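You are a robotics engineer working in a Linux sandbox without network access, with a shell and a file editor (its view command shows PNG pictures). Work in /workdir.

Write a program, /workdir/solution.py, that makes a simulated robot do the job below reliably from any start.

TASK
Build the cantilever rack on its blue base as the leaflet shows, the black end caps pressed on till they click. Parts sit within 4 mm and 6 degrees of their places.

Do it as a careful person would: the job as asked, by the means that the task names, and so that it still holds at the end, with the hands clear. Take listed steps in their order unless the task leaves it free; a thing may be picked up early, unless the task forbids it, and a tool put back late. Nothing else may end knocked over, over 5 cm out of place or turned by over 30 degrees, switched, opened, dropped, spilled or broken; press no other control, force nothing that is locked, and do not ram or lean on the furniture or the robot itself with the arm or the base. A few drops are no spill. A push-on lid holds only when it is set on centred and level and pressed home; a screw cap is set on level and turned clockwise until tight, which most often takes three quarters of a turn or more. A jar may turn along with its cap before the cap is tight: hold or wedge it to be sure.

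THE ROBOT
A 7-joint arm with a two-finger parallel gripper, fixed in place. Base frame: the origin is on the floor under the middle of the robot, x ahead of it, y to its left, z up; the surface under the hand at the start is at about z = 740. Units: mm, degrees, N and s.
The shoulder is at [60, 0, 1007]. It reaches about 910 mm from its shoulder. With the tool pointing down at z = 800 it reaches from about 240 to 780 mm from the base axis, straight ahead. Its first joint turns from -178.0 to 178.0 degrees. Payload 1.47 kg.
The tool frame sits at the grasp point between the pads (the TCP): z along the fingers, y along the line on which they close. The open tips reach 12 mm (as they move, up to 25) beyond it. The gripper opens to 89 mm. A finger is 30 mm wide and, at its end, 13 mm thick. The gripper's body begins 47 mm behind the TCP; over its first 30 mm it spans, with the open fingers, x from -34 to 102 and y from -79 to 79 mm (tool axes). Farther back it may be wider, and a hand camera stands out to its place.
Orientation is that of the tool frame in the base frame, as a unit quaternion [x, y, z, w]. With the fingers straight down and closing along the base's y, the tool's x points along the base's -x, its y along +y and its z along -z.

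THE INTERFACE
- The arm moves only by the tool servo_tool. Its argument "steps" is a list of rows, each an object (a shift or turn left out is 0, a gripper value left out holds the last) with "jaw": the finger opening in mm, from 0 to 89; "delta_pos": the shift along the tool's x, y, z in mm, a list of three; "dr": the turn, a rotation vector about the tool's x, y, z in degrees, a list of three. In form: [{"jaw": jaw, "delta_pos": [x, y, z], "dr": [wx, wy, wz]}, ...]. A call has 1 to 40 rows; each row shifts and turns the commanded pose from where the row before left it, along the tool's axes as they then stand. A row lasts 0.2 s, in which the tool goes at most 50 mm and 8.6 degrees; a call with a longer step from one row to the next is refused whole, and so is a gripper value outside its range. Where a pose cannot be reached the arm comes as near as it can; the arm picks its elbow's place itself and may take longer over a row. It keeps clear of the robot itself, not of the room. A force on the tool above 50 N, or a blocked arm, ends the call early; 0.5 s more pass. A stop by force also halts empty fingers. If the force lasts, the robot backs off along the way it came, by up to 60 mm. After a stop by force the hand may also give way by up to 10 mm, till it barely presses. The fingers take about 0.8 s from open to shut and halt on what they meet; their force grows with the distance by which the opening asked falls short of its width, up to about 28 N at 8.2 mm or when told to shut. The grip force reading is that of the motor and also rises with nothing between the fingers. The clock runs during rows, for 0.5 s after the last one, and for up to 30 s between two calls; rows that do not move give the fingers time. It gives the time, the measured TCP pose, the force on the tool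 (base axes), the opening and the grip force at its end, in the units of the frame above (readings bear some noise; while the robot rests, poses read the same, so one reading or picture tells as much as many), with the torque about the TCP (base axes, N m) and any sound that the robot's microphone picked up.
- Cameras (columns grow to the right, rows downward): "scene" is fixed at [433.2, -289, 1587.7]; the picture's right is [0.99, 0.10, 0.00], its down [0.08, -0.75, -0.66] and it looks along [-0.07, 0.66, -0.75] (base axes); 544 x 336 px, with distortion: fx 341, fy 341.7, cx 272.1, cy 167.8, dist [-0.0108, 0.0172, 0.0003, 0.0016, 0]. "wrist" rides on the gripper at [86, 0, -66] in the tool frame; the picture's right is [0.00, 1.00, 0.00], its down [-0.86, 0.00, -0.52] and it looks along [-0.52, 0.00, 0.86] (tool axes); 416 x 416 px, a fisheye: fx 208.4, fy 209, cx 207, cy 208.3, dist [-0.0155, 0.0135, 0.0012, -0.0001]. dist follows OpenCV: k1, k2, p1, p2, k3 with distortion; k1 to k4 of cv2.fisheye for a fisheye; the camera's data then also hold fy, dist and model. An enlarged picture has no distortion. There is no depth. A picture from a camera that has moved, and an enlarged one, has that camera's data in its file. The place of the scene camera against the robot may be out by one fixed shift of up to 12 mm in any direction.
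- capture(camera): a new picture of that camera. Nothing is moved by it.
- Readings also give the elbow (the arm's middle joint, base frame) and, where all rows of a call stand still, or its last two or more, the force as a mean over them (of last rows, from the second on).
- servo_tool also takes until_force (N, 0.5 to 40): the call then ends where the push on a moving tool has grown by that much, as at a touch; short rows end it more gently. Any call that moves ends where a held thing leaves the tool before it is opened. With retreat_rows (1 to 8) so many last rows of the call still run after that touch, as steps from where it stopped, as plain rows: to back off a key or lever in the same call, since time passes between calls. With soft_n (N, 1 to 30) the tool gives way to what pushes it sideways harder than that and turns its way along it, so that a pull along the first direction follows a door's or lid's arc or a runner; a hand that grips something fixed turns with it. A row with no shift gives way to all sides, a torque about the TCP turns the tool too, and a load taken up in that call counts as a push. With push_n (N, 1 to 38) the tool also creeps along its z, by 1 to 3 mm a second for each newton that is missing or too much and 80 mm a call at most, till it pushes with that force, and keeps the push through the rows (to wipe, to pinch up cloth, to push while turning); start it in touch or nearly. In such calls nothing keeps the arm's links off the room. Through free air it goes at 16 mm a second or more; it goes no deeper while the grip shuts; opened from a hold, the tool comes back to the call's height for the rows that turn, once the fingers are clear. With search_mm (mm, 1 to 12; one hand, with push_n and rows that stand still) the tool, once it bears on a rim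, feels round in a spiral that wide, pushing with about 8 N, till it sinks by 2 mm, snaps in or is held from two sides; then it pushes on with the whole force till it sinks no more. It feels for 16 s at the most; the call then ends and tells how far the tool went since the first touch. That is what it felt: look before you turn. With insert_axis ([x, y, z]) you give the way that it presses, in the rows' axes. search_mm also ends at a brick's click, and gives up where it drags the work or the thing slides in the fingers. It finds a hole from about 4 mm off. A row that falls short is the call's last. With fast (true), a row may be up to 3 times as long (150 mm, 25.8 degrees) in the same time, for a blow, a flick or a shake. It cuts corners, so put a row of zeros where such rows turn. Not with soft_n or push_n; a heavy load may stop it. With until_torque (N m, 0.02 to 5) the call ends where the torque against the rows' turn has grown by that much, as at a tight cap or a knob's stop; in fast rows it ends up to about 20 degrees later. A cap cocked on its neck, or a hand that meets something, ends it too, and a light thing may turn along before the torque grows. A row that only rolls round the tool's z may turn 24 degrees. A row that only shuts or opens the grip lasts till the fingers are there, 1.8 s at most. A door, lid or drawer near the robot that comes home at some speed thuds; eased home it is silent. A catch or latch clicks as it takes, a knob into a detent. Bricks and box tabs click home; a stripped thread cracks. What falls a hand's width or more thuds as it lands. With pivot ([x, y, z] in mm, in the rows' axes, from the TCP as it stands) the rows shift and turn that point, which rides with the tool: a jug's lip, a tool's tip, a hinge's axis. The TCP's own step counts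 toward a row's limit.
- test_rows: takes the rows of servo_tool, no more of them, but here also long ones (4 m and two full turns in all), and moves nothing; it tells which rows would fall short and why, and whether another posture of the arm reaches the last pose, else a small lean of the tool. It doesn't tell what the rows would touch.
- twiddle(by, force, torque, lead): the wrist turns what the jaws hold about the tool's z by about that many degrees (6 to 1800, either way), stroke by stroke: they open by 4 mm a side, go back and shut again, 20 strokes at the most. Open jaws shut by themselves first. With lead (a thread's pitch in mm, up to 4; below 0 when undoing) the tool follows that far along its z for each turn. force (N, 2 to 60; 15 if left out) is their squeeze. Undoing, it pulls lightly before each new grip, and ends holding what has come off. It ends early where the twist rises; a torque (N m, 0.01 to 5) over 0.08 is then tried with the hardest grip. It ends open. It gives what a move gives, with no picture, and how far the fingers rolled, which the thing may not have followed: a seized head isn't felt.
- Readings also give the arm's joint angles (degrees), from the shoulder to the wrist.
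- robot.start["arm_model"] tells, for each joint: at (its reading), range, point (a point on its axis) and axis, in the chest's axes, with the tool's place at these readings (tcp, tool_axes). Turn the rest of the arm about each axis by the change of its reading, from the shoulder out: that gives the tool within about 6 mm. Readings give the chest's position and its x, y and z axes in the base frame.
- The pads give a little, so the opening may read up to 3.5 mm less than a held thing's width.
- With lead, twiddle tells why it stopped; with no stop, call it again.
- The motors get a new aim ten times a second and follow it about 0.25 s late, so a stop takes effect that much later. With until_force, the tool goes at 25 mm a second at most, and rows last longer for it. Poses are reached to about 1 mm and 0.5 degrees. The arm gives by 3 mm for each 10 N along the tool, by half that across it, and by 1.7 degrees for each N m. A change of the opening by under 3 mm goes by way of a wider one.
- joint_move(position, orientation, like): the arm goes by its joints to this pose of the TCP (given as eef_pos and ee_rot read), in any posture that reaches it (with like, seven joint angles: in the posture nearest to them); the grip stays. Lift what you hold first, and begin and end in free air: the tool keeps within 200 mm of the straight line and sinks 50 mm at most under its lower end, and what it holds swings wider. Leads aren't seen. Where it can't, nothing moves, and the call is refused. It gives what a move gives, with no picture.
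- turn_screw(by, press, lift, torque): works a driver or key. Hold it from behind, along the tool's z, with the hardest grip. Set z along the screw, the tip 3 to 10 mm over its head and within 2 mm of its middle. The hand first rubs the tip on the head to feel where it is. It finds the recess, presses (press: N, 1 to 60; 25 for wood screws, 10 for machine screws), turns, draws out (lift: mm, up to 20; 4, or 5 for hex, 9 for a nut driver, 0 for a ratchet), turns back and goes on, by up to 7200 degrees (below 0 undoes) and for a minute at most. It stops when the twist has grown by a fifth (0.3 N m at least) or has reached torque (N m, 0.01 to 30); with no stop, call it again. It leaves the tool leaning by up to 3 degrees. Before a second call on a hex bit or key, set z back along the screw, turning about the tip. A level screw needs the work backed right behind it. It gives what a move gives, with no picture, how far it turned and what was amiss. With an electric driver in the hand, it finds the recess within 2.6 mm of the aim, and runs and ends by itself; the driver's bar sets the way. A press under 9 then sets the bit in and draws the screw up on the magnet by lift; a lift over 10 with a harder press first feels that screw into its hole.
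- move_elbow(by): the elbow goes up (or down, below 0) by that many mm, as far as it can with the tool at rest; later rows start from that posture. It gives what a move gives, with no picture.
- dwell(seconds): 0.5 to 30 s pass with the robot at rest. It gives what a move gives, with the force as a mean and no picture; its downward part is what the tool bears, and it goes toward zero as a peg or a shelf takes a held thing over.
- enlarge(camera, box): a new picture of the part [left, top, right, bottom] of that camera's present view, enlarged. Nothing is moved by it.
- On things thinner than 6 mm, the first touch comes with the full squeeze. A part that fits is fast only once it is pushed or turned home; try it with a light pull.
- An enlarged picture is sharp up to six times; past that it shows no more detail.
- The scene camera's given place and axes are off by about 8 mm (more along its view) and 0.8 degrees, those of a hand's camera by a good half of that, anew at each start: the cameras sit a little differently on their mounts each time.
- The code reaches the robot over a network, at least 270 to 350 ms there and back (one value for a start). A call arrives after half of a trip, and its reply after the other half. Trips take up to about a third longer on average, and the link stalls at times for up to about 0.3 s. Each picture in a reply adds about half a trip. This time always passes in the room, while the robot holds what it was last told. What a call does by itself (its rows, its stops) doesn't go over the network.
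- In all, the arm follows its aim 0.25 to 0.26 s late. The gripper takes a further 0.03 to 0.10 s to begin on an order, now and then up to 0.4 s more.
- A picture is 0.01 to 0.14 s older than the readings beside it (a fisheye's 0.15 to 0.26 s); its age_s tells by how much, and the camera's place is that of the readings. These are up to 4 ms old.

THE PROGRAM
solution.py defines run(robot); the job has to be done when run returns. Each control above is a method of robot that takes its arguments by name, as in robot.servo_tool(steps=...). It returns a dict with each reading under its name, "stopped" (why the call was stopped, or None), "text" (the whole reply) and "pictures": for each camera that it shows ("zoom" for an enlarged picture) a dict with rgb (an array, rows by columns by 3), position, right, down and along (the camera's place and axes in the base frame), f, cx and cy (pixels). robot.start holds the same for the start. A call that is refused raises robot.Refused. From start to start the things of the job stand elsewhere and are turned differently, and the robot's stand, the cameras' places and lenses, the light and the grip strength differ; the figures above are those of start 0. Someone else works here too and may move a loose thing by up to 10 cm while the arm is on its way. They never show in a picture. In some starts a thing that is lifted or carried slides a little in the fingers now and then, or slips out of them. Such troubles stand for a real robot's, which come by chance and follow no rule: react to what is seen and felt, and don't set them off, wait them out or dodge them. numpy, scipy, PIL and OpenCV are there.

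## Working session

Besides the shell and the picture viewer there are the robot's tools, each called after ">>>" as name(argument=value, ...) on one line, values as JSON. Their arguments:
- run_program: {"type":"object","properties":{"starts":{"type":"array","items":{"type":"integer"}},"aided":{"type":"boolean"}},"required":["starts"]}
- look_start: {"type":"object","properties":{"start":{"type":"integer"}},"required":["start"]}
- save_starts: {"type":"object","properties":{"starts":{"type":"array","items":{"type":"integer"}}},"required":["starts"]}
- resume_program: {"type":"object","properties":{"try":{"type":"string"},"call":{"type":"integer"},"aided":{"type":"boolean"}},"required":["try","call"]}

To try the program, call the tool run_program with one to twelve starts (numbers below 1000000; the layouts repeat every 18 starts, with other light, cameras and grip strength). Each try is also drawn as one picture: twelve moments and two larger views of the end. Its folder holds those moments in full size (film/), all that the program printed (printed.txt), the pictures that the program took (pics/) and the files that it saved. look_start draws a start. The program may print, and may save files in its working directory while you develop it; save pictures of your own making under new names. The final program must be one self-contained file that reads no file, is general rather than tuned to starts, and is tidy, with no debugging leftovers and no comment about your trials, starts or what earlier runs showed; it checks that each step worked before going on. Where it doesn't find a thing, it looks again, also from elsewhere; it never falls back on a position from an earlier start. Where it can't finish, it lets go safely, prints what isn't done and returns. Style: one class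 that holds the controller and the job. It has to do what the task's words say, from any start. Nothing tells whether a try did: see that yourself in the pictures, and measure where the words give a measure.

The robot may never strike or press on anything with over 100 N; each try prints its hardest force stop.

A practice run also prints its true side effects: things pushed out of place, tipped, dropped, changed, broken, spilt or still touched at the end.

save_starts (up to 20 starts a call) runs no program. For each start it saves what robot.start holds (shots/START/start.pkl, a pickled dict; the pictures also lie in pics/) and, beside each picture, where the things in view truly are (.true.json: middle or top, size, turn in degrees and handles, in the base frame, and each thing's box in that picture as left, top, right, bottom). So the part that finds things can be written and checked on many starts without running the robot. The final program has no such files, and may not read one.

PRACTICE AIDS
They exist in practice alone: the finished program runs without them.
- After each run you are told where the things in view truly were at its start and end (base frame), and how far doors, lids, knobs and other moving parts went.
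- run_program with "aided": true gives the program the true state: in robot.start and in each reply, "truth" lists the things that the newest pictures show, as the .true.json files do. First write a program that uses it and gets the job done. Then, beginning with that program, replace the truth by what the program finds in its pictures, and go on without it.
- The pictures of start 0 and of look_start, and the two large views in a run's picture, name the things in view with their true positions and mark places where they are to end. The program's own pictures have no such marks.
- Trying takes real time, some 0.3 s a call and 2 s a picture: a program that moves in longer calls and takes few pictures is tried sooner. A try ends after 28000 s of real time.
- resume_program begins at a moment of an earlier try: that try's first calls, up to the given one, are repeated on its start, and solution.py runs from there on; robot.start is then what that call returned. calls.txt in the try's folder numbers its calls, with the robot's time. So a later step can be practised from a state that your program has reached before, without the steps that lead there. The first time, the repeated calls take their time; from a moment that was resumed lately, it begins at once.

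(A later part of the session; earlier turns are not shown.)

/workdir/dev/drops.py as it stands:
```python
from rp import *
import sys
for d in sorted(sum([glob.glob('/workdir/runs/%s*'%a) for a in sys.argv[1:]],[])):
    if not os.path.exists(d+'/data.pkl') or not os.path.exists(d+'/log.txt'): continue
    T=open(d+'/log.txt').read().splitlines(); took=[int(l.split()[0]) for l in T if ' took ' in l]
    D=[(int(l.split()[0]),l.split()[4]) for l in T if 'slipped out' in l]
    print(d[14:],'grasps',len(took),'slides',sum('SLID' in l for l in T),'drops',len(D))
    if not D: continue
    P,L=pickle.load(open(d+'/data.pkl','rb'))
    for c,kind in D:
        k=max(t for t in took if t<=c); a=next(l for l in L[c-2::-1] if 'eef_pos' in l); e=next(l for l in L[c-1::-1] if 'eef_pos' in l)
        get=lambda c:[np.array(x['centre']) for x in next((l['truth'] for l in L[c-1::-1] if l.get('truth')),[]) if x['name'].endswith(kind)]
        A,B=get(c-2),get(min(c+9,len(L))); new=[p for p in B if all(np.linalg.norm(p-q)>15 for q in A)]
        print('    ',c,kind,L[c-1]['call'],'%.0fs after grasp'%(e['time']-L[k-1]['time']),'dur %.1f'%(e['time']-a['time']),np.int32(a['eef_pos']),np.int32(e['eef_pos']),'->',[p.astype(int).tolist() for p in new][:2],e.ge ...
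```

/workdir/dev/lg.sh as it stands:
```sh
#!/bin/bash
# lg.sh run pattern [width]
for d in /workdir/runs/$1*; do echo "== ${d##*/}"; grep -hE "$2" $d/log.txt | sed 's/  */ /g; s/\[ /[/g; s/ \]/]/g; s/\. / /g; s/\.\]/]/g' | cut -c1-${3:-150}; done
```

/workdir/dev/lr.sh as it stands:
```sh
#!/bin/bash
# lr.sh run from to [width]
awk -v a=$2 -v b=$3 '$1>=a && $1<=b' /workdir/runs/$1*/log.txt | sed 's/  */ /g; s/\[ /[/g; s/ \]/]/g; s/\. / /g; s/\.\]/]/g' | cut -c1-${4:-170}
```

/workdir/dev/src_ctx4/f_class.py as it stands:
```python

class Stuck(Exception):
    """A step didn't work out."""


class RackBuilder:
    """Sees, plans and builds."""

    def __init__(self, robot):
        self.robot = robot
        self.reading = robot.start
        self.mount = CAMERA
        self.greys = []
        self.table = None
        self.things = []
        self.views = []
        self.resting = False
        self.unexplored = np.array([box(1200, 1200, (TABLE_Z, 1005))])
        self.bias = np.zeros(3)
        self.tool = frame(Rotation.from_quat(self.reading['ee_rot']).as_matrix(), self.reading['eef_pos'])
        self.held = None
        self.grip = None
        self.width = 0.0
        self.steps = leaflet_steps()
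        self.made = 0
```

>>> run_program(starts=[151,155,168,167], aided=true)

```text
start 151: the program ran to its end; ended at 1395 s after 819 calls; force stops 0; side effects: none; picture: runs/023_start151/film.png
truly, at the start (base frame, mm): blue rack base middle [360.0, 361.0, 771.0], turned -179.0 degrees; blue upright middle [619.0, 167.0, 860.0], turned 34.0 degrees; blue upright middle [417.0, 220.0, 860.0], turned -35.0 degrees; orange arm middle [395.0, 727.0, 750.0], turned 158.0 degrees; yellow stop pin middle [347.0, 236.0, 759.0], turned -126.0 degrees; orange arm middle [331.0, 600.0, 759.0], turned 47.0 degrees; yellow stop pin middle [705.0, 169.0, 759.0], turned 107.0 degrees; orange arm middle [396.0, 574.0, 774.0], turned 27.0 degrees; yellow stop pin middle [636.0, 0.0, 759.0], turned 122.0 degrees; orange arm middle [519.0, 676.0, 750.0], turned 6.0 degrees; yellow stop pin middle [388.0, 7.0, 759.0], turned -144.0 degrees; orange arm middle [522.0, 569.0, 774.0], turned -90.0 degrees; yellow stop pin middle [680.0, 341.0, 759.0], turned -68.0 degrees; orange arm middle [523.0, 513.0, 774.0], turned -90.0 degrees; yellow stop pin middle [461.0, -135.0, 759.0], turned 179.0 degrees; green back tie middle [513.0, 323.0, 762.0], turned 95.0 degrees
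truly, at the end (base frame, mm): blue rack base middle [360.0, 361.0, 771.0], turned -179.0 degrees; blue upright middle [271.0, 311.0, 882.0], turned -179.0 degrees; blue upright middle [452.0, 314.0, 882.0], turned -179.0 degrees; orange arm middle [270.0, 373.0, 954.0], turned -179.0 degrees; yellow stop pin middle [269.0, 413.0, 979.0], turned -28.0 degrees; orange arm middle [450.0, 377.0, 954.0], turned -179.0 degrees; yellow stop pin middle [450.0, 415.0, 823.0], turned 45.0 degrees; orange arm middle [270.0, 372.0, 876.0], turned -179.0 degrees; yellow stop pin middle [450.0, 416.0, 901.0], turned 2.0 degrees; orange arm middle [450.0, 376.0, 876.0], turned -179.0 degrees; yellow stop pin middle [450.0, 417.0, 979.0], turned -4.0 degrees; orange arm middle [451.0, 375.0, 798.0], turned -179.0 degrees; yellow stop pin middle [270.0, 412.0, 901.0], turned 124.0 degrees; orange arm middle [270.0, 371.0, 798.0], turned -179.0 degrees; yellow stop pin middle [269.0, 411.0, 823.0], turned 55.0 degrees; green back tie middle [362.0, 293.0, 917.0], turned -179.0 degrees
The rack is built.
170 real 808 cpu 73

start 155: the program ran to its end; ended at 2207 s after 1291 calls; force stops 1, the hardest at 50 N; side effects: none; picture: runs/023_start155/film.png
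truly, at the start (base frame, mm): blue rack base middle [350.0, -270.0, 771.0], turned -90.0 degrees; blue upright middle [447.0, -416.0, 860.0], turned -9.0 degrees; blue upright middle [661.0, -377.0, 764.0], turned 179.0 degrees; orange arm middle [498.0, -138.0, 760.0], turned -72.0 degrees; yellow stop pin middle [236.0, -619.0, 759.0], turned -164.0 degrees; orange arm middle [217.0, -136.0, 750.0], turned -8.0 degrees; yellow stop pin middle [475.0, -658.0, 759.0], turned -12.0 degrees; orange arm middle [281.0, -87.0, 759.0], turned 71.0 degrees; yellow stop pin middle [239.0, -653.0, 759.0], turned -21.0 degrees; orange arm middle [470.0, 51.0, 770.0], turned 51.0 degrees; yellow stop pin middle [495.0, -418.0, 759.0], turned -163.0 degrees; orange arm middle [356.0, 96.0, 750.0], turned -87.0 degrees; yellow stop pin middle [239.0, -358.0, 759.0], turned 144.0 degrees; orange arm middle [516.0, -90.0, 771.0], turned -99.0 degrees; yellow stop pin middle [412.0, -573.0, 759.0], turned -170.0 degrees; green back tie middle [478.0, -269.0, 762.0], turned -95.0 degrees
truly, at the end (base frame, mm): blue rack base middle [350.0, -270.0, 771.0], turned -90.0 degrees; blue upright middle [399.0, -180.0, 882.0], turned -90.0 degrees; blue upright middle [399.0, -360.0, 882.0], turned -90.0 degrees; orange arm middle [337.0, -360.0, 954.0], turned -90.0 degrees; yellow stop pin middle [299.0, -180.0, 823.0], turned -34.0 degrees; orange arm middle [337.0, -360.0, 876.0], turned -90.0 degrees; yellow stop pin middle [298.0, -360.0, 979.0], turned -59.0 degrees; orange arm middle [338.0, -180.0, 876.0], turned -90.0 degrees; yellow stop pin middle [298.0, -360.0, 823.0], turned -79.0 degrees; orange arm middle [338.0, -360.0, 798.0], turned -90.0 degrees; yellow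 stop pin middle [297.0, -180.0, 979.0], turned 98.0 degrees; orange arm middle [339.0, -180.0, 798.0], turned -90.0 degrees; yellow stop pin middle [298.0, -180.0, 901.0], turned -169.0 degrees; orange arm middle [337.0, -180.0, 954.0], turned -90.0 degrees; yellow stop pin middle [298.0, -360.0, 901.0], turned 176.0 degrees; green back tie middle [420.0, -270.0, 817.0], turned -90.0 degrees
The rack is built.
292 real 1310 cpu 161

start 168: the program ran to its end; ended at 2409 s after 1477 calls; force stops 0; side effects: none; picture: runs/023_start168/film.png
truly, at the start (base frame, mm): blue rack base middle [337.0, 273.0, 771.0], turned -42.0 degrees; blue upright middle [427.0, 393.0, 780.0], turned -139.0 degrees; blue upright middle [540.0, 163.0, 860.0], turned 49.0 degrees; orange arm middle [32.0, 513.0, 750.0], turned -176.0 degrees; yellow stop pin middle [703.0, 77.0, 759.0], turned 42.0 degrees; orange arm middle [267.0, 422.0, 753.0], turned 145.0 degrees; yellow stop pin middle [547.0, -27.0, 759.0], turned 43.0 degrees; orange arm middle [203.0, 425.0, 774.0], turned -43.0 degrees; yellow stop pin middle [467.0, 317.0, 759.0], turned 39.0 degrees; orange arm middle [172.0, 679.0, 750.0], turned -4.0 degrees; yellow stop pin middle [432.0, 123.0, 765.0], turned -27.0 degrees; orange arm middle [182.0, 509.0, 773.0], turned -40.0 degrees; yellow stop pin middle [311.0, 143.0, 759.0], turned 28.0 degrees; orange arm middle [154.0, 352.0, 751.0], turned 65.0 degrees; yellow stop pin middle [627.0, 612.0, 747.0], turned -78.0 degrees; green back tie middle [637.0, 371.0, 747.0], turned -40.0 degrees
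truly, at the end (base frame, mm): blue rack base middle [337.0, 273.0, 771.0], turned -42.0 degrees; blue upright middle [436.0, 249.0, 882.0], turned -42.0 degrees; blue upright middle [303.0, 370.0, 882.0], turned -42.0 degrees; orange arm middle [395.0, 204.0, 876.0], turned -42.0 degrees; yellow stop pin middle [368.0, 175.0, 901.0], turned 155.0 degrees; orange arm middle [261.0, 324.0, 954.0], turned -42.0 degrees; yellow stop pin middle [235.0, 296.0, 823.0], turned -16.0 degrees; orange arm middle [262.0, 325.0, 798.0], turned -42.0 degrees; orange arm middle [262.0, 324.0, 876.0], turned -42.0 degrees; yellow stop pin middle [369.0, 175.0, 823.0], turned 96.0 degrees; orange arm middle [396.0, 204.0, 798.0], turned -42.0 degrees; yellow stop pin middle [234.0, 295.0, 901.0], turned -114.0 degrees; orange arm middle [394.0, 203.0, 954.0], turned -42.0 degrees; yellow stop pin middle [368.0, 173.0, 979.0], turned -22.0 degrees; green back tie middle [383.0, 324.0, 917.0], turned -42.0 degrees; green back tie middle [384.0, 325.0, 817.0], turned -42.0 degrees
Not done. Still to be fitted: pin, cap, cap.
392 real 1400 cpu 211

start 167: the program ran to its end; ended at 3317 s after 1800 calls; force stops 0; side effects: none; picture: runs/023_start167/film.png
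truly, at the start (base frame, mm): blue rack base middle [336.0, 367.0, 771.0], turned -91.0 degrees; blue upright middle [428.0, 635.0, 860.0], turned 0.0 degrees; blue upright middle [749.0, 502.0, 860.0], turned 69.0 degrees; orange arm middle [-74.0, 309.0, 758.0], turned -7.0 degrees; yellow stop pin middle [472.0, 675.0, 759.0], turned 102.0 degrees; orange arm middle [-12.0, 581.0, 750.0], turned 3.0 degrees; yellow stop pin middle [779.0, 344.0, 759.0], turned -98.0 degrees; orange arm middle [178.0, 540.0, 750.0], turned -2.0 degrees; yellow stop pin middle [439.0, 527.0, 759.0], turned -67.0 degrees; orange arm middle [-138.0, 383.0, 750.0], turned 84.0 degrees; yellow stop pin middle [477.0, 336.0, 759.0], turned -120.0 degrees; orange arm middle [40.0, 498.0, 774.0], turned -7.0 degrees; yellow stop pin middle [460.0, 414.0, 759.0], turned 92.0 degrees; orange arm middle [-53.0, 490.0, 758.0], turned -90.0 degrees; yellow stop pin middle [691.0, 291.0, 759.0], turned 162.0 degrees; green back tie middle [309.0, 516.0, 762.0], turned 3.0 degrees
truly, at the end (base frame, mm): blue rack base middle [337.0, 367.0, 771.0], turned -91.0 degrees; blue upright middle [386.0, 456.0, 882.0], turned -91.0 degrees; blue upright middle [384.0, 276.0, 882.0], turned -91.0 degrees; orange arm middle [322.0, 277.0, 954.0], turned -91.0 degrees; orange arm middle [325.0, 457.0, 876.0], turned -91.0 degrees; yellow stop pin middle [285.0, 458.0, 979.0], turned -71.0 degrees; orange arm middle [324.0, 277.0, 798.0], turned -91.0 degrees; yellow stop pin middle [285.0, 458.0, 901.0], turned -174.0 degrees; orange arm middle [323.0, 277.0, 876.0], turned -91.0 degrees; yellow stop pin middle [283.0, 277.0, 979.0], turned -129.0 degrees; orange arm middle [326.0, 457.0, 798.0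], turned -91.0 degrees; yellow stop pin middle [283.0, 277.0, 901.0], turned -126.0 degrees; orange arm middle [324.0, 458.0, 954.0], turned -91.0 degrees; yellow stop pin middle [286.0, 458.0, 823.0], turned 15.0 degrees; green back tie middle [405.0, 366.0, 917.0], turned -91.0 degrees; green back tie middle [406.0, 366.0, 817.0], turned -91.0 degrees
The rack is built.
363 real 1879 cpu 266
```

```bash
cd /workdir/dev; ./lg.sh 023_start168 "STUCK|ODD|REFUSED|search|stock|errand|UNSEAT|examine|inspect|SLID|END|push" 130 | tail -70
```

```text
== 023_start168
99 105s stock [] [('cap', array([672., 22., 750]), ''), ('cap', array([629., 56., 750]), '')]
99 110s errand pin [432.7 124.2 779.3]
115 128s search [432.7 124.2 779.3] []
115 130s errand pin [627.2 611.7 749.6]
132 152s search [627.2 611.7 749.6] []
132 153s errand pin [432 124.9 765.2]
149 166s search [432 124.9 765.2] []
149 167s errand pin [627.2 612 749.6]
179 198s search [619.5 578.9 747.6] []
179 198s errand pin [432.1 124.3 764.7]
196 210s search [432.1 124.3 764.7] ['pin']
196 211s errand pin [627.4 612 749.3]
293 277s stock [] [('cap', array([672., 22., 750]), ''), ('cap', array([629., 56., 750]), '')]
313 297s search [621.3 580.4 747.9] []
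313 297s errand pin [431.5 124.1 766]
331 310s search [431.5 124.1 766] []
331 311s errand pin [627.3 612.7 748.5]
362 348s search [619.6 568.4 748] []
362 348s errand pin [432.3 124.2 764.6]
387 369s errand pin [619.8 573.3 749.5]
406 392s search [597.6 514.6 748.5] []
406 393s errand pin [638.1 501 748.7]
489 479s search [466.9 317.2 759.6] []
530 516s STUCK the tie slipped out of the fingers
539 522s search [512.1 354.8 897.3] []
582 565s grip tie SLID [-3.1 -1.1 -0.1 1.5] 0.49 0.82 0.82 T[-1 -1.3 -0.8] tilt 2/1 G[11 0 42]
608 592s grip arm SLID [3.4 -0.3 25 -0.6] 0.21 0.58 0.78 T[-1.4 -0.5 1] tilt 2/2 G[12 -0 43]
644 645s grip arm SLID [-0.8 -0.5 1.9 -2] 0.54 0.88 0.78 T[-1.4 -0.8 1.1] tilt 1/0 G[11 0 33]
757 760s REFUSED 757 joint_move it found no way there; nothing moved [83 -35 -8 156 -33 29 -159]
763 765s grip arm SLID [0.4 -0.5 2.1 -3.7] 0.34 0.80 0.72 T[-0.3 -1.2 -0] tilt 3/3 G[7 0 23]
819 812s ODD {'heard': 'thud'}
819 812s STUCK the pin slipped out of the fingers
829 818s search [422.7 263.6 1228.8] []
838 823s search [409.1 254.3 1250.1] []
838 824s errand pin [385.5 332.5 752]
866 862s search [360.4 349.5 747.8] []
866 862s errand pin [378.5 331.8 749.1]
914 919s grip arm SLID [-0.1 -0.5 2.8 1.1] 0.44 0.61 0.62 T[-0.2 -0.6 -0.2] tilt 2/2 G[-16 -0 30]
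945 952s grip arm SLID [1.5 -0.8 2.9 -6.8] 0.36 0.66 0.71 T[-0.1 -0.8 0] tilt 7/7 G[23 -0 41]
976 984s grip pin SLID [1.9 -0.7 -2.9 0.6] 0.26 0.43 0.05 T[1.2 -0.1 -2.7] tilt 1/2 G[18 -1 21]
1085 1077s stock [] [('cap', array([671., 22., 750]), ''), ('cap', array([629., 56., 750]), '')]
1085 1078s errand pin [378.2 332 749.3]
1181 1162s stock [] [('cap', array([672., 22., 750]), ''), ('cap', array([629., 56., 750]), '')]
1181 1162s errand pin [378.1 332 748.2]
1279 1237s stock [] [('cap', array([629., 56., 750]), ''), ('cap', array([671., 22., 750]), '')]
1279 1237s errand pin [378.2 331.9 748.8]
1377 1310s stock [] [('cap', array([629., 56., 750]), ''), ('cap', array([672., 22., 750]), '')]
1377 1311s errand pin [378.3 331.9 749.2]
1474 1388s stock [] [('cap', array([671., 22., 750]), ''), ('cap', array([629., 56., 750]), '')]
1474 1389s errand pin [378.3 332 748.9]
1474 1396s END ['pin']
```

View /workdir/runs/023_start168/film.png

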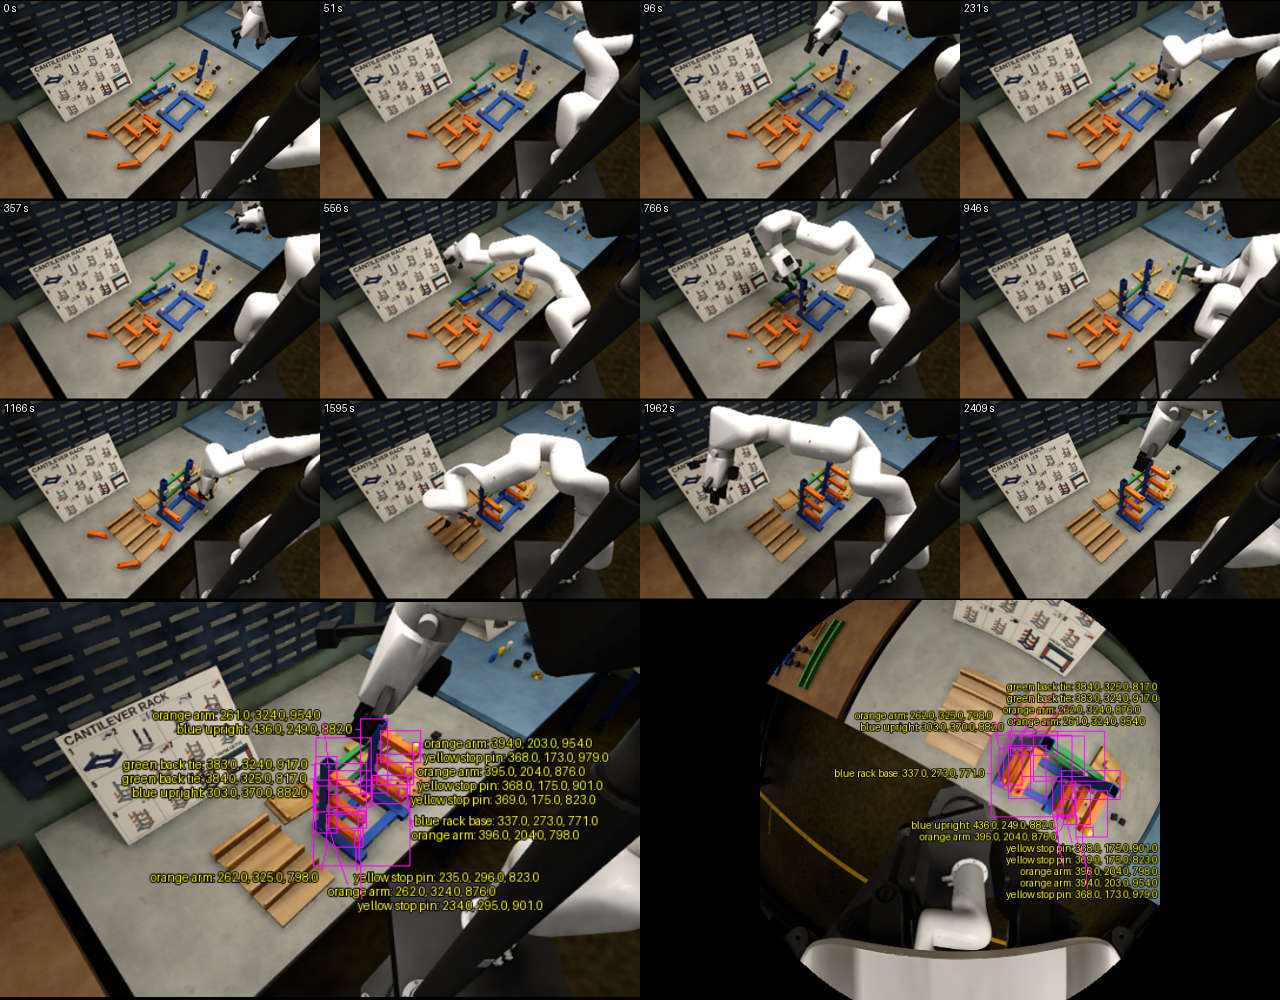

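```bash
cd /workdir/dev; ./lr.sh 023_start168 795 900 200 | head -70; python3 drops.py 023
```

```text
795 794s trim 2 [0.4 -0.4 -0.3] [0 -0.3 0.1]
796 796s in [-0.6 -0.4 -1.5 -0 -0.2 0.1] [-1.2 -0.8 2] stopped in row 8: 
800 798s seated pin [-0.2 -0.1 -0.1 0.1 -0.3 -0] 0.64 [0.8] T[-0.1 -0.2 1.2] tilt 1/1
800 798s plan pin 3.2 [469 319 758] [2 0 28] [-0.3 0 -1] [39 34 0 98 -4 63 -4] 
809 803s confirm pin [-0.5 -0.3 1.2 1.5 0.9 0] 0.84 [1 1] T[-0.7 0.4 0.3] tilt 0/0
813 806s trim 3 [-1.1 -0.4 0.3] [-0.1 0.3 0.1]
814 806s took [-1 -0.5 -0.1 -0.1 0.3 0.1] 13.9 27.7
818 810s grip pin [-0.5 -0.4 0.7 0.2] 0.57 0.61 0.65 T[-0.1 0.3 -0.3] tilt 0/0 G[4 -1 27]
818 810s plan pin 1.3 [237 296 904] [3 -0 27] [-0.3 -0 -1] [62 -9 -0 131 -4 73 -15] 
819 812s ODD {'heard': 'thud'}
819 812s STUCK the pin slipped out of the fingers
829 818s search [422.7 263.6 1228.8] []
838 823s search [409.1 254.3 1250.1] []
838 824s errand pin [385.5 332.5 752]
838 830s plan pin 2.4 [385 332 752] [-19 12 37] [0.8 -0.6 -0.3] [41 48 -0 80 2 90 0] 
845 837s confirm pin [4 0.7 -0.8 -1.2 8.9 -0] 0.81 [0.9 1] T[-0.2 0.1 1] tilt 90/90
845 842s plan pin 4.1 [386 333 748] [-19 24 41] [0.7 -0.6 -0.3] [36 58 -0 66 10 100 -77] 
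854 850s confirm pin [0.2 -0.5 0.5 -0 0.4 0] 0.86 [1 0.9] T[-0.1 -0.5 0.8] tilt 90/90
866 862s search [360.4 349.5 747.8] []
866 862s errand pin [378.5 331.8 749.1]
866 868s plan pin 7.6 [311 143 759] [-4 0 29] [0.5 0 -0.9] [13 -6 0 160 46 42 39] 
875 876s confirm pin [0.4 -0.1 0.7 0.2 0.9 -0] 0.77 [0.9 0.9] T[0.8 0.3 0.6] tilt 0/0
876 877s trim 0 [0.2 -0.1 0] [0.2 0.1 -0]
877 878s took [0.1 -0.2 -0.1 0.2 0.1 -0] 14.0 28.4
881 882s grip pin [-0.5 -0.6 0.6 0.2] 0.45 0.51 0.62 T[-0.1 -1.1 -0.9] tilt 0/0 G[12 0 28]
881 883s plan pin 1.6 [237 296 904] [-4 1 29] [0.5 0 -0.9] [77 -17 -0 143 -32 66 -60] 
887 891s grip pin [1.5 -0.4 -0.6 -0.5] 0.59 0.64 0.48 T[-1 -1 -0.6] tilt 1/1 G[12 0 28]
887 891s bearer arm [0 -1.9 -1.3 1.5 0.2 -0.5] 0.9 T[-0.2 -0.8 0.6] tilt 1/1
889 893s trim 1 [0.1 0.4 -0.6] [0.4 0.2 0.2]
890 896s in [-0.9 -0.4 -1 0.1 -0.2 0.3] [0.2 -1.3 2.8] stopped in row 8: 
894 899s seated pin [-0.6 -0.5 -0.9 0.1 -0.3 0] 0.6 [0.8] T[0.6 -1.1 -0.1] tilt 1/1
894 899s plan arm 2.4 [154 352 750] [0 22 21] [-0 -0.3 -1] [77 2 0 153 -1 22 -77] 
023_start151 grasps 26 slides 2 drops 0
023_start155 grasps 29 slides 4 drops 0
023_start167 grasps 59 slides 15 drops 2
     285 upright servo_tool 6s after grasp dur 2.6 [745 497 998] [ 747  497 1029] -> [] 
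     1668 cap servo_tool 3s after grasp dur 1.0 [173 426 805] [173 426 805] -> [] 
023_start168 grasps 20 slides 7 drops 2
     530 tie joint_move 9s after grasp dur 3.3 [660 334 832] [553 341 919] -> [[640, 386, 747]] 
     819 pin joint_move 9s after grasp dur 3.4 [472 316 846] [ 408  254 1250] -> [[386, 333, 747]] thud
```

```bash
cd /workdir/dev; cat src/f_class.py src/i_plan.py
```

```text
class Stuck(Exception):
    """A move didn't work out; the job goes on from what is known then."""


class RackBuilder:
    """Sees, plans and builds."""

    def __init__(self, robot):
        self.robot = robot
        self.reading = robot.start
        self.tool = frame(Rotation.from_quat(self.reading['ee_rot']).as_matrix(), self.reading['eef_pos'])
        self.bias = np.zeros(3)     # of the tool's readings against those of its camera
        self.resting = False
        self.heard = ''
        self.mount = CAMERA
        self.greys = []
        self.table = None
        self.things = []
        self.doubts = []            # spots at which things may not be as they are known
        self.reserved = np.array([box(1200, 1200, (TABLE_Z, 1005))])
        self.held = None
        self.grip = None            # the held part's pose in the tool's frame
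        self.firm_grip = None       # that pose as it was when the part was taken or last slid
        self.width = 0.0
        self.errands = []           # parts to be set aside
        self.rejected = []          # spots at which a close look didn't bear out a part
        self.barred = []            # postures to which the arm didn't get
        self.surveys = self.pushes = 0
        self.unfound = 0            # how many parts the last look over the whole table left missing
        self.failed = {kind: [] for kind in PARTS}      # the grasps tried since a part of that kind last went home
        self.steps = leaflet_steps()
        self.random = np.random.default_rng(0)

    # ------------------------------------------------------------ planning

    def loose(self, *kinds):
        return [thing for thing in self.things
                if thing.kind in (kinds or PARTS) and thing.slot is None and thing is not self.held]

    def rack(self):
        return [slot.part for step in self.steps for slot in step if slot.part]

    @staticmethod
    def site(pose, cost=0.0, way=WAY_DOWN, thing=None, slot=None, askew=0.0):
        """A pose at which a part is taken or left, its way there, and how much wider than usual the fingers open."""
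        return Record(pose=pose, cost=cost, way=way, thing=thing, slot=slot, askew=askew)

    def is_clear(self, kind, pose, way, least, *without):
        """Whether a part has room on its way to this pose."""
        shifts = np.vstack([np.linspace(a, b, 5)[:-1] for a, b in zip(way, way[1:])])
        bodies = displaced(pose[None], shifts[None])[0][:, None] @ SHAPES[kind].boxes
        return clearance(bodies, self.obstacles(*without), least + 1).min() > least

    def sources(self, thing, askew):
        """The sites at which a part can be taken: as it lies, or askew, so that the closing fingers turn it."""
        kind, pose = thing.kind, thing.pose
        cost = 2 * thing.tries + 25 * (not self.is_clear(kind, pose, WAY_DOWN, -3, thing))
        if kind == 'pin' and abs(pose[2, 2]) < 0.8:
            pose = pose @ turn(z=np.degrees(np.arctan2(pose[2, 1], pose[2, 0])))
        sites = [self.site(pose @ same, cost, thing=thing) for same in SYMMETRIES.get(kind, [turn()])]
        spine = pose @ SPINES[kind][0]
        if askew and abs(spine[2, 2]) < 0.8:
            reach = int(SHAPES[kind].reach / 35)
            for step, angle in product(range(-reach, reach + 1), (-40, -20, 20, 40)):
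                middle = spine[:3, 3] + 28 * step * spine[:3, 2]
                turned = shift(*middle) @ turn(z=angle) @ shift(*-middle) @ pose
                sites.append(self.site(turned, cost + 4 + abs(angle) / 4, thing=thing, askew=abs(angle)))
        return sites

    def goals(self, slots):
        sites = []
        for slot in slots:
            seat = seat_of(slot)
            if self.is_clear(slot.kind, seat, way_in(slot.kind, seat), -1, *self.rack()):
                sites += [self.site(seat @ same, slot.misses, way_in(slot.kind, seat), slot=slot)
                          for same in SYMMETRIES.get(slot.kind, [turn()])]
        return sites

    def inset(self, points):
        """How far these points lie within the table's edge."""
        return -box_distance(points.reshape(-1, 3) * (1, 1, 0) + TABLE_Z * UP, self.table.top[None]).reshape(points.shape[:-1])

    def roominess(self, points, reach, *without):
        """More for spots that have room for a thing, are easy to reach and lie far from anything tall."""
        boxes = np.concatenate([self.obstacles(*without), [self.steps[0][0].part.pose @ RACK_ROOM]])
        distance = box_distance(points, boxes)
        tall = moved(boxes, CORNERS)[:, :, 2].max(1) > TABLE_Z + 90
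        inset = self.inset(points)
        return (np.minimum(np.minimum(distance.min(1), inset - 25), reach + 40) + 0.2 * np.minimum(inset, 180)
                + np.interp(distance[:, tall].min(1), (0, 120, 250), (0, 40, 60)) - 0.4 * np.maximum(np.abs(radius(points) - 460) - 70, 0))

    def free_spots(self, reach, count):
        """The roomiest spots of the table, each with a cost for what it lacks against the best one."""
        cells = self.table.cells[::3, ::3].reshape(-1, 3)
        merit, spots = self.roominess(cells, reach), []
        best = merit.max()
        for _ in range(count):
            spots.append((cells[merit.argmax()], min((best - merit.max()) / 20, 4)))
            merit[np.linalg.norm(cells - spots[-1][0], axis=1) < 100] = -np.inf
        return spots

    def stations(self, kind, rests=None):
        """Sites on free spots of the table at which a part can be set down. Long parts fit fewer of the spots."""
        form = SHAPES[kind]
        spots = self.free_spots(min(form.reach, 70), 12 if form.reach > 100 else 5)
        sites = []
        for (spot, lack), (rest, cost), heading in product(spots, rests or RESTS[kind], range(0, 360, 30)):
            pose = turn(z=azimuth(spot) + heading) @ rest
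            pose[:3, 3] = spot - UP * moved(pose, form.vertices)[:, 2].min()
            sites.append(self.site(pose, cost + lack))
        bodies = np.array([site.pose for site in sites])[:, None] @ form.boxes
        inset = self.inset(moved(bodies, CORNERS)).min((1, 2))
        room = clearance(bodies, self.obstacles(), 25)
        return [site for site, free, gap in zip(sites, room, inset) if free > 20 and gap > 35]

    def drops(self, thing):
        """Sites at which a part can be let go just as it is turned now, on the table or a little above it."""
        return [self.site(shift(z=z) @ site.pose, site.cost + DROP + z / 2)
                for site in self.stations(thing.kind, [(frame(thing.pose[:3, :3]), 0)]) for z in (0, 6, 14)]

    def access(self, sites, grasps, widths):
        """What it costs to have the hand at each site with its grasp and width, and the arm's posture there."""
        tools = np.array([site.pose for site in sites]) @ grasps
        gaps = np.minimum(widths + PLAY + [site.askew for site in sites], WIDE_OPEN)
        sizes, which = np.unique(np.c_[gaps, gaps - widths], axis=0, return_inverse=True)
        hands = np.array([fingers(gap, stroke) for gap, stroke in sizes])[which]
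        cost, joints = np.zeros(len(sites)), np.zeros((len(sites), 7))
        ways = np.array([site.way for site in sites])
        back = standoff(tools)[:, :3, 3] - tools[:, :3, 3]
        inward = -40 * tools[:, :3, 2]
        path = displaced(tools, np.stack([ways[:, 2], ways[:, 1] / 2, ways[:, 1], ways[:, :2].mean(1), ways[:, 0],
                                          inward / 2, inward, back], axis=1))
        for thing in dict.fromkeys(site.thing for site in sites):
            solid = np.concatenate([self.obstacles(thing), [GROUND]])
            todo = np.flatnonzero([site.thing is thing for site in sites])
            for stages, (body, least, enough) in product((slice(1), slice(1, None)), ((hands, 1.2, 4), (HAND, 2, 16))):
                bodies = path[todo, stages, None] @ (HAND if body is HAND else body[todo, None])
                gap = clearance(bodies.reshape(len(todo), np.prod(bodies.shape[1:3]), 4, 4), solid, enough)
                cost[todo] += np.where(gap > least, enough / 7 * ((enough - gap) / (enough - least)) ** 2, np.inf)
                todo = todo[gap > least]
            todo = todo[[sites[k].askew > 0 for k in todo]]
            if len(todo):
                bodies = tools[todo, None] @ np.array([np.r_[fingers(gap), HAND] for gap in gaps[todo]])
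                cost[todo[clearance(bodies, thing.pose @ SHAPES[thing.kind].boxes, 2) < 1.5]] = np.inf
        todo = np.flatnonzero(np.isfinite(cost))
        joints[todo], price = postures(tools[todo])
        cost[todo] += price / 2 + sum(6 * (np.abs(joints[todo] - like).max(1, initial=0) < 12) for like in self.barred)
        for stage in (0, 4, 7):
            todo = np.flatnonzero(np.isfinite(cost))
            there, reached = solve_joints(path[todo, stage], joints[todo], 5)
            reached &= (np.abs(there - joints[todo]).max(1, initial=0) < 50) & (self.arm_space(there, 15) > 12)
            cost[todo] += np.where(reached, awkwardness(there) / 6, np.inf)
        return cost, joints

    def basic_costs(self, sites, grasps, widths, touches):
        """What each site costs with each grasp before any obstacle but the table is heeded."""
        poses = np.array([site.pose for site in sites])
        sizes, which = np.unique(widths, return_inverse=True)
        tips = np.array([fingers(width + PLAY)[:2] for width in sizes])[which]
        ends = np.concatenate([grasps[:, None] @ tips, grasps[:, None] @ HAND[1:5]], axis=1)
        corners = moved(ends, CORNERS).reshape(-1, 3).astype(np.float32)
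        ups, up = np.unique(poses[:, 2, :3].round(4), axis=0, return_inverse=True)
        lowest = np.array([(corners @ row).reshape(len(grasps), -1).min(1) for row in ups])[up] + poses[:, 2, 3:]
        slant = np.degrees(np.arccos(np.clip(-poses[:, 2, :3] @ grasps[:, :3, 2].T, -1, 1)))
        cost = np.array([site.cost for site in sites])[:, None] + (slant / 60) ** 2
        for row, site in zip(cost, sites):
            if site.askew:
                row[np.linalg.norm(moved(site.pose - site.thing.pose, touches), axis=1) > 7] = np.inf
        return np.where((lowest > TABLE_Z + 1.2) & (slant < 97), cost, np.inf)

    def plan(self, kind, sources, stations, goals):
        """The first move of the cheapest chain that brings a part from the hand or from a source to a goal.

        A link of the chain is a site and a grasp. Links start with a guessed cost, and those on the most
        promising chains are worked out until a whole chain is known.
        """
        if not goals or not (sources or self.held):
            return None
        grasps, widths, touches, quality = GRASPS[kind]
        if self.held:
            grasps, widths, quality = np.r_[grasps, [inverse(self.grip)]], np.r_[widths, self.width], np.r_[quality, 0]
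        sites = sources + stations + goals
        start, via, end = np.split(np.arange(len(sites)), np.cumsum([len(sources), len(stations)]))
        basic = self.basic_costs(sites, grasps, widths, touches) + quality
        for row, site in zip(basic, sources):
            for failed in self.failed[kind]:
                row += 4 * ((np.abs(site.pose @ grasps - site.thing.pose @ failed) @ (30, 30, 30, 1)).max(1) < 20)
        if self.held and self.held.tries > 1:
            basic[end, -1] += 10 * self.held.tries
        cost, known, joints = basic + 2.5, np.zeros(basic.shape, bool), {}
        while True:
            taken = np.r_[np.full(len(grasps) - 1, np.inf), 0] if self.held else cost[start].min(0)
            before, after = [taken], [cost[end].min(0)]
            for reach in (before, after) * 3:
                rest = (cost[via] + reach[-1]).min(1, keepdims=True) + 3
                reach.append(np.minimum(reach[-1], (cost[via] + rest).min(0, initial=np.inf)))
            through = cost.copy()
            through[start] += after[-1]
            through[end] += before[-1]
            through[via] += 3 + np.minimum(before[-1] + (cost[via] + after[-1]).min(1, keepdims=True),
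                                           after[-1] + (cost[via] + before[-1]).min(1, keepdims=True))
            total = (before[-1] + after[0]).min()
            if np.isinf(total):
                return None
            if not (~known & (through < total + 1e-6)).any():
                break
            order = np.argsort(np.where(known, np.inf, through), axis=None)[:250 + known.sum() // 4]
            i, j = np.unravel_index(order[(~known & np.isfinite(through)).ravel()[order]], cost.shape)
            price, posture = self.access([sites[k] for k in i], grasps[j], widths[j])
            cost[i, j], known[i, j] = basic[i, j] + price, True
            joints.update(zip(zip(i, j), posture))
        if self.held:
            j = len(grasps) - 1
            i = np.r_[via, end][through[np.r_[via, end], j].argmin()]
        else:
            i, j = np.unravel_index(through[start].argmin(), cost[start].shape)
        return Record(site=sites[i], grasp=grasps[j], width=widths[j], joints=joints[i, j], cost=total)

    def plan_from(self, things, stations, goals):
        """A plan for one of these loose parts; the hand stands askew to it only if it can't be had otherwise."""
        for askew in (False, True) if things else ():
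            move = self.plan(things[0].kind, [site for thing in things for site in self.sources(thing, askew)],
                             stations, goals)
            if move:
                return move
        return None

    def plan_aside(self, thing):
        """A plan for taking a part to a free spot."""
        return self.plan_from([thing], [], self.stations(thing.kind) + self.drops(thing))

    def tracks(self, thing):
        """The strokes by which a part can be pushed freely towards the open, each with its gain in room."""
        form, pose = SHAPES[thing.kind], thing.pose
        middle, solid = moved(pose, form.centre[None])[0], self.obstacles(thing)
        least = min(clearance((shift(z=3) @ pose @ form.boxes)[None], solid, 0)[0], 0) - 1
        tracks = []
        for heading in range(0, 360, 10):
            strokes = np.arange(10, 91, 10)[:, None] * turn(z=heading)[:3, 0]
            free = clearance(displaced(pose[None], strokes[None] + 3 * UP)[0][:, None] @ form.boxes, solid, 0) > least
            free &= self.inset(middle + strokes) > min(self.inset(middle) - 2, 45)
            free &= radius(middle + strokes) < max(radius(middle) + 10, 760)
            strokes = strokes[:free.cumprod().sum()][2::3]
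            room = self.roominess(np.vstack([middle, middle + strokes]), form.reach, thing)
            tracks += [(stroke, gain) for stroke, gain in zip(strokes, room[1:] - room[0]) if gain > -20]
        return tracks

    def reaching_turns(self, thing):
        """Random poses of the hand about its shut fingertips in which it can reach the table next to a part."""
        angles = self.random.uniform((0, 0, -12), (360, 72, 12), (30000, 3))
        angles[:, 2] += 90 * self.random.integers(4, size=len(angles))
        turns = np.tile(np.eye(4), (len(angles), 1, 1))
        turns[:, :3, :3] = Rotation.from_euler('ZYZ', angles, degrees=True).as_matrix()
        turns = turns @ turn(x=180) @ shift(z=-fingertip(0))
        turns[:, 2, 3] -= moved(turns[:, None] @ fingers(0)[:4], CORNERS)[..., 2].min((1, 2))
        places = thing.pose[:3, 3] + SHAPES[thing.kind].reach * self.random.uniform(-1, 1, (len(turns), 1, 3)) * (1, 1, 0)
        tools = displaced(turns, places)[:, 0]
        good = np.flatnonzero(in_reach(tools))
        good = good[clearance(tools[good, None] @ HAND, np.concatenate([self.obstacles(thing), [GROUND]]), 4) > 3][:5000]
        return turns[good[np.isfinite(postures(tools[good])[1])]]

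    def plan_push(self, thing):
        """A plan for pushing a part towards the open with the shut fingertips, chosen among random tries."""
        form, pose = SHAPES[thing.kind], thing.pose
        tracks = self.tracks(thing)
        turns = self.reaching_turns(thing) if tracks and self.pushes < 16 else []
        if len(turns) == 0:
            return None
        middle, tips = moved(pose, form.centre[None])[0], fingers(0)[:4]
        foot = moved(pose, form.vertices)[:, 2].min()
        sites, tools = [], []
        for k, n in self.random.integers((len(tracks), len(turns)), size=(8000, 2)):
            (stroke, gain), way = tracks[k], unit(tracks[k][0])
            aside, height = self.random.uniform((-18, foot + 2), (18, max(middle[2], foot + 5)))
            tools.append(shift(*np.r_[middle[:2], height] + aside * np.cross(UP, way)) @ turns[n])
            cost = 7 * (1 + turns[n, 2, 2]) + abs(way @ turns[n, :3, 0]) + abs(aside) / 6 + (height - foot) / 6 - gain / 8
            sites.append(self.site(pose, cost, np.array([stroke + 40 * UP, stroke, 0 * UP]), thing))
        backs = unit(np.array([site.way[1] for site in sites]))[:, None] * np.arange(-form.reach - 35, 9, 3)[:, None]
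        tools = displaced(np.array(tools), backs)
        size = halves(form.boxes[0])
        core = pose @ form.boxes[:1] @ np.diag(np.r_[(size - size.min() + 0.5) / size, 1])
        miss = clearance((tools[:, :, None] @ tips).reshape(len(sites), -1, 4, 4), core, 2)
        good = miss < 2
        gaps = clearance(tools.reshape(-1, 1, 4, 4) @ tips, pose @ form.boxes, 3).reshape(len(sites), -1)
        tools = tools[np.arange(len(sites)), (gaps < 2).argmax(1) - 1]
        for back in (0, 20, 40):
            good &= clearance(tools[:, None] @ shift(z=-back) @ np.r_[fingers(0), HAND], pose @ form.boxes, 2) > 1.5
        prices = np.where(good, [site.cost for site in sites] + np.maximum(miss + 1.5, 0), np.inf)
        for some in np.array_split(np.argsort(prices)[:good.sum()], 5) if good.sum() > 4 else ():
            grasps = inverse(pose) @ tools[some]
            cost, joints = self.access([sites[k] for k in some], grasps, np.full(len(some), -PLAY))
            k = np.argmin(cost + prices[some])
            if np.isfinite(cost[k]):
                return Record(site=sites[some[k]], grasp=grasps[k], width=-PLAY, joints=joints[k], cost=cost[k])
        return None
```

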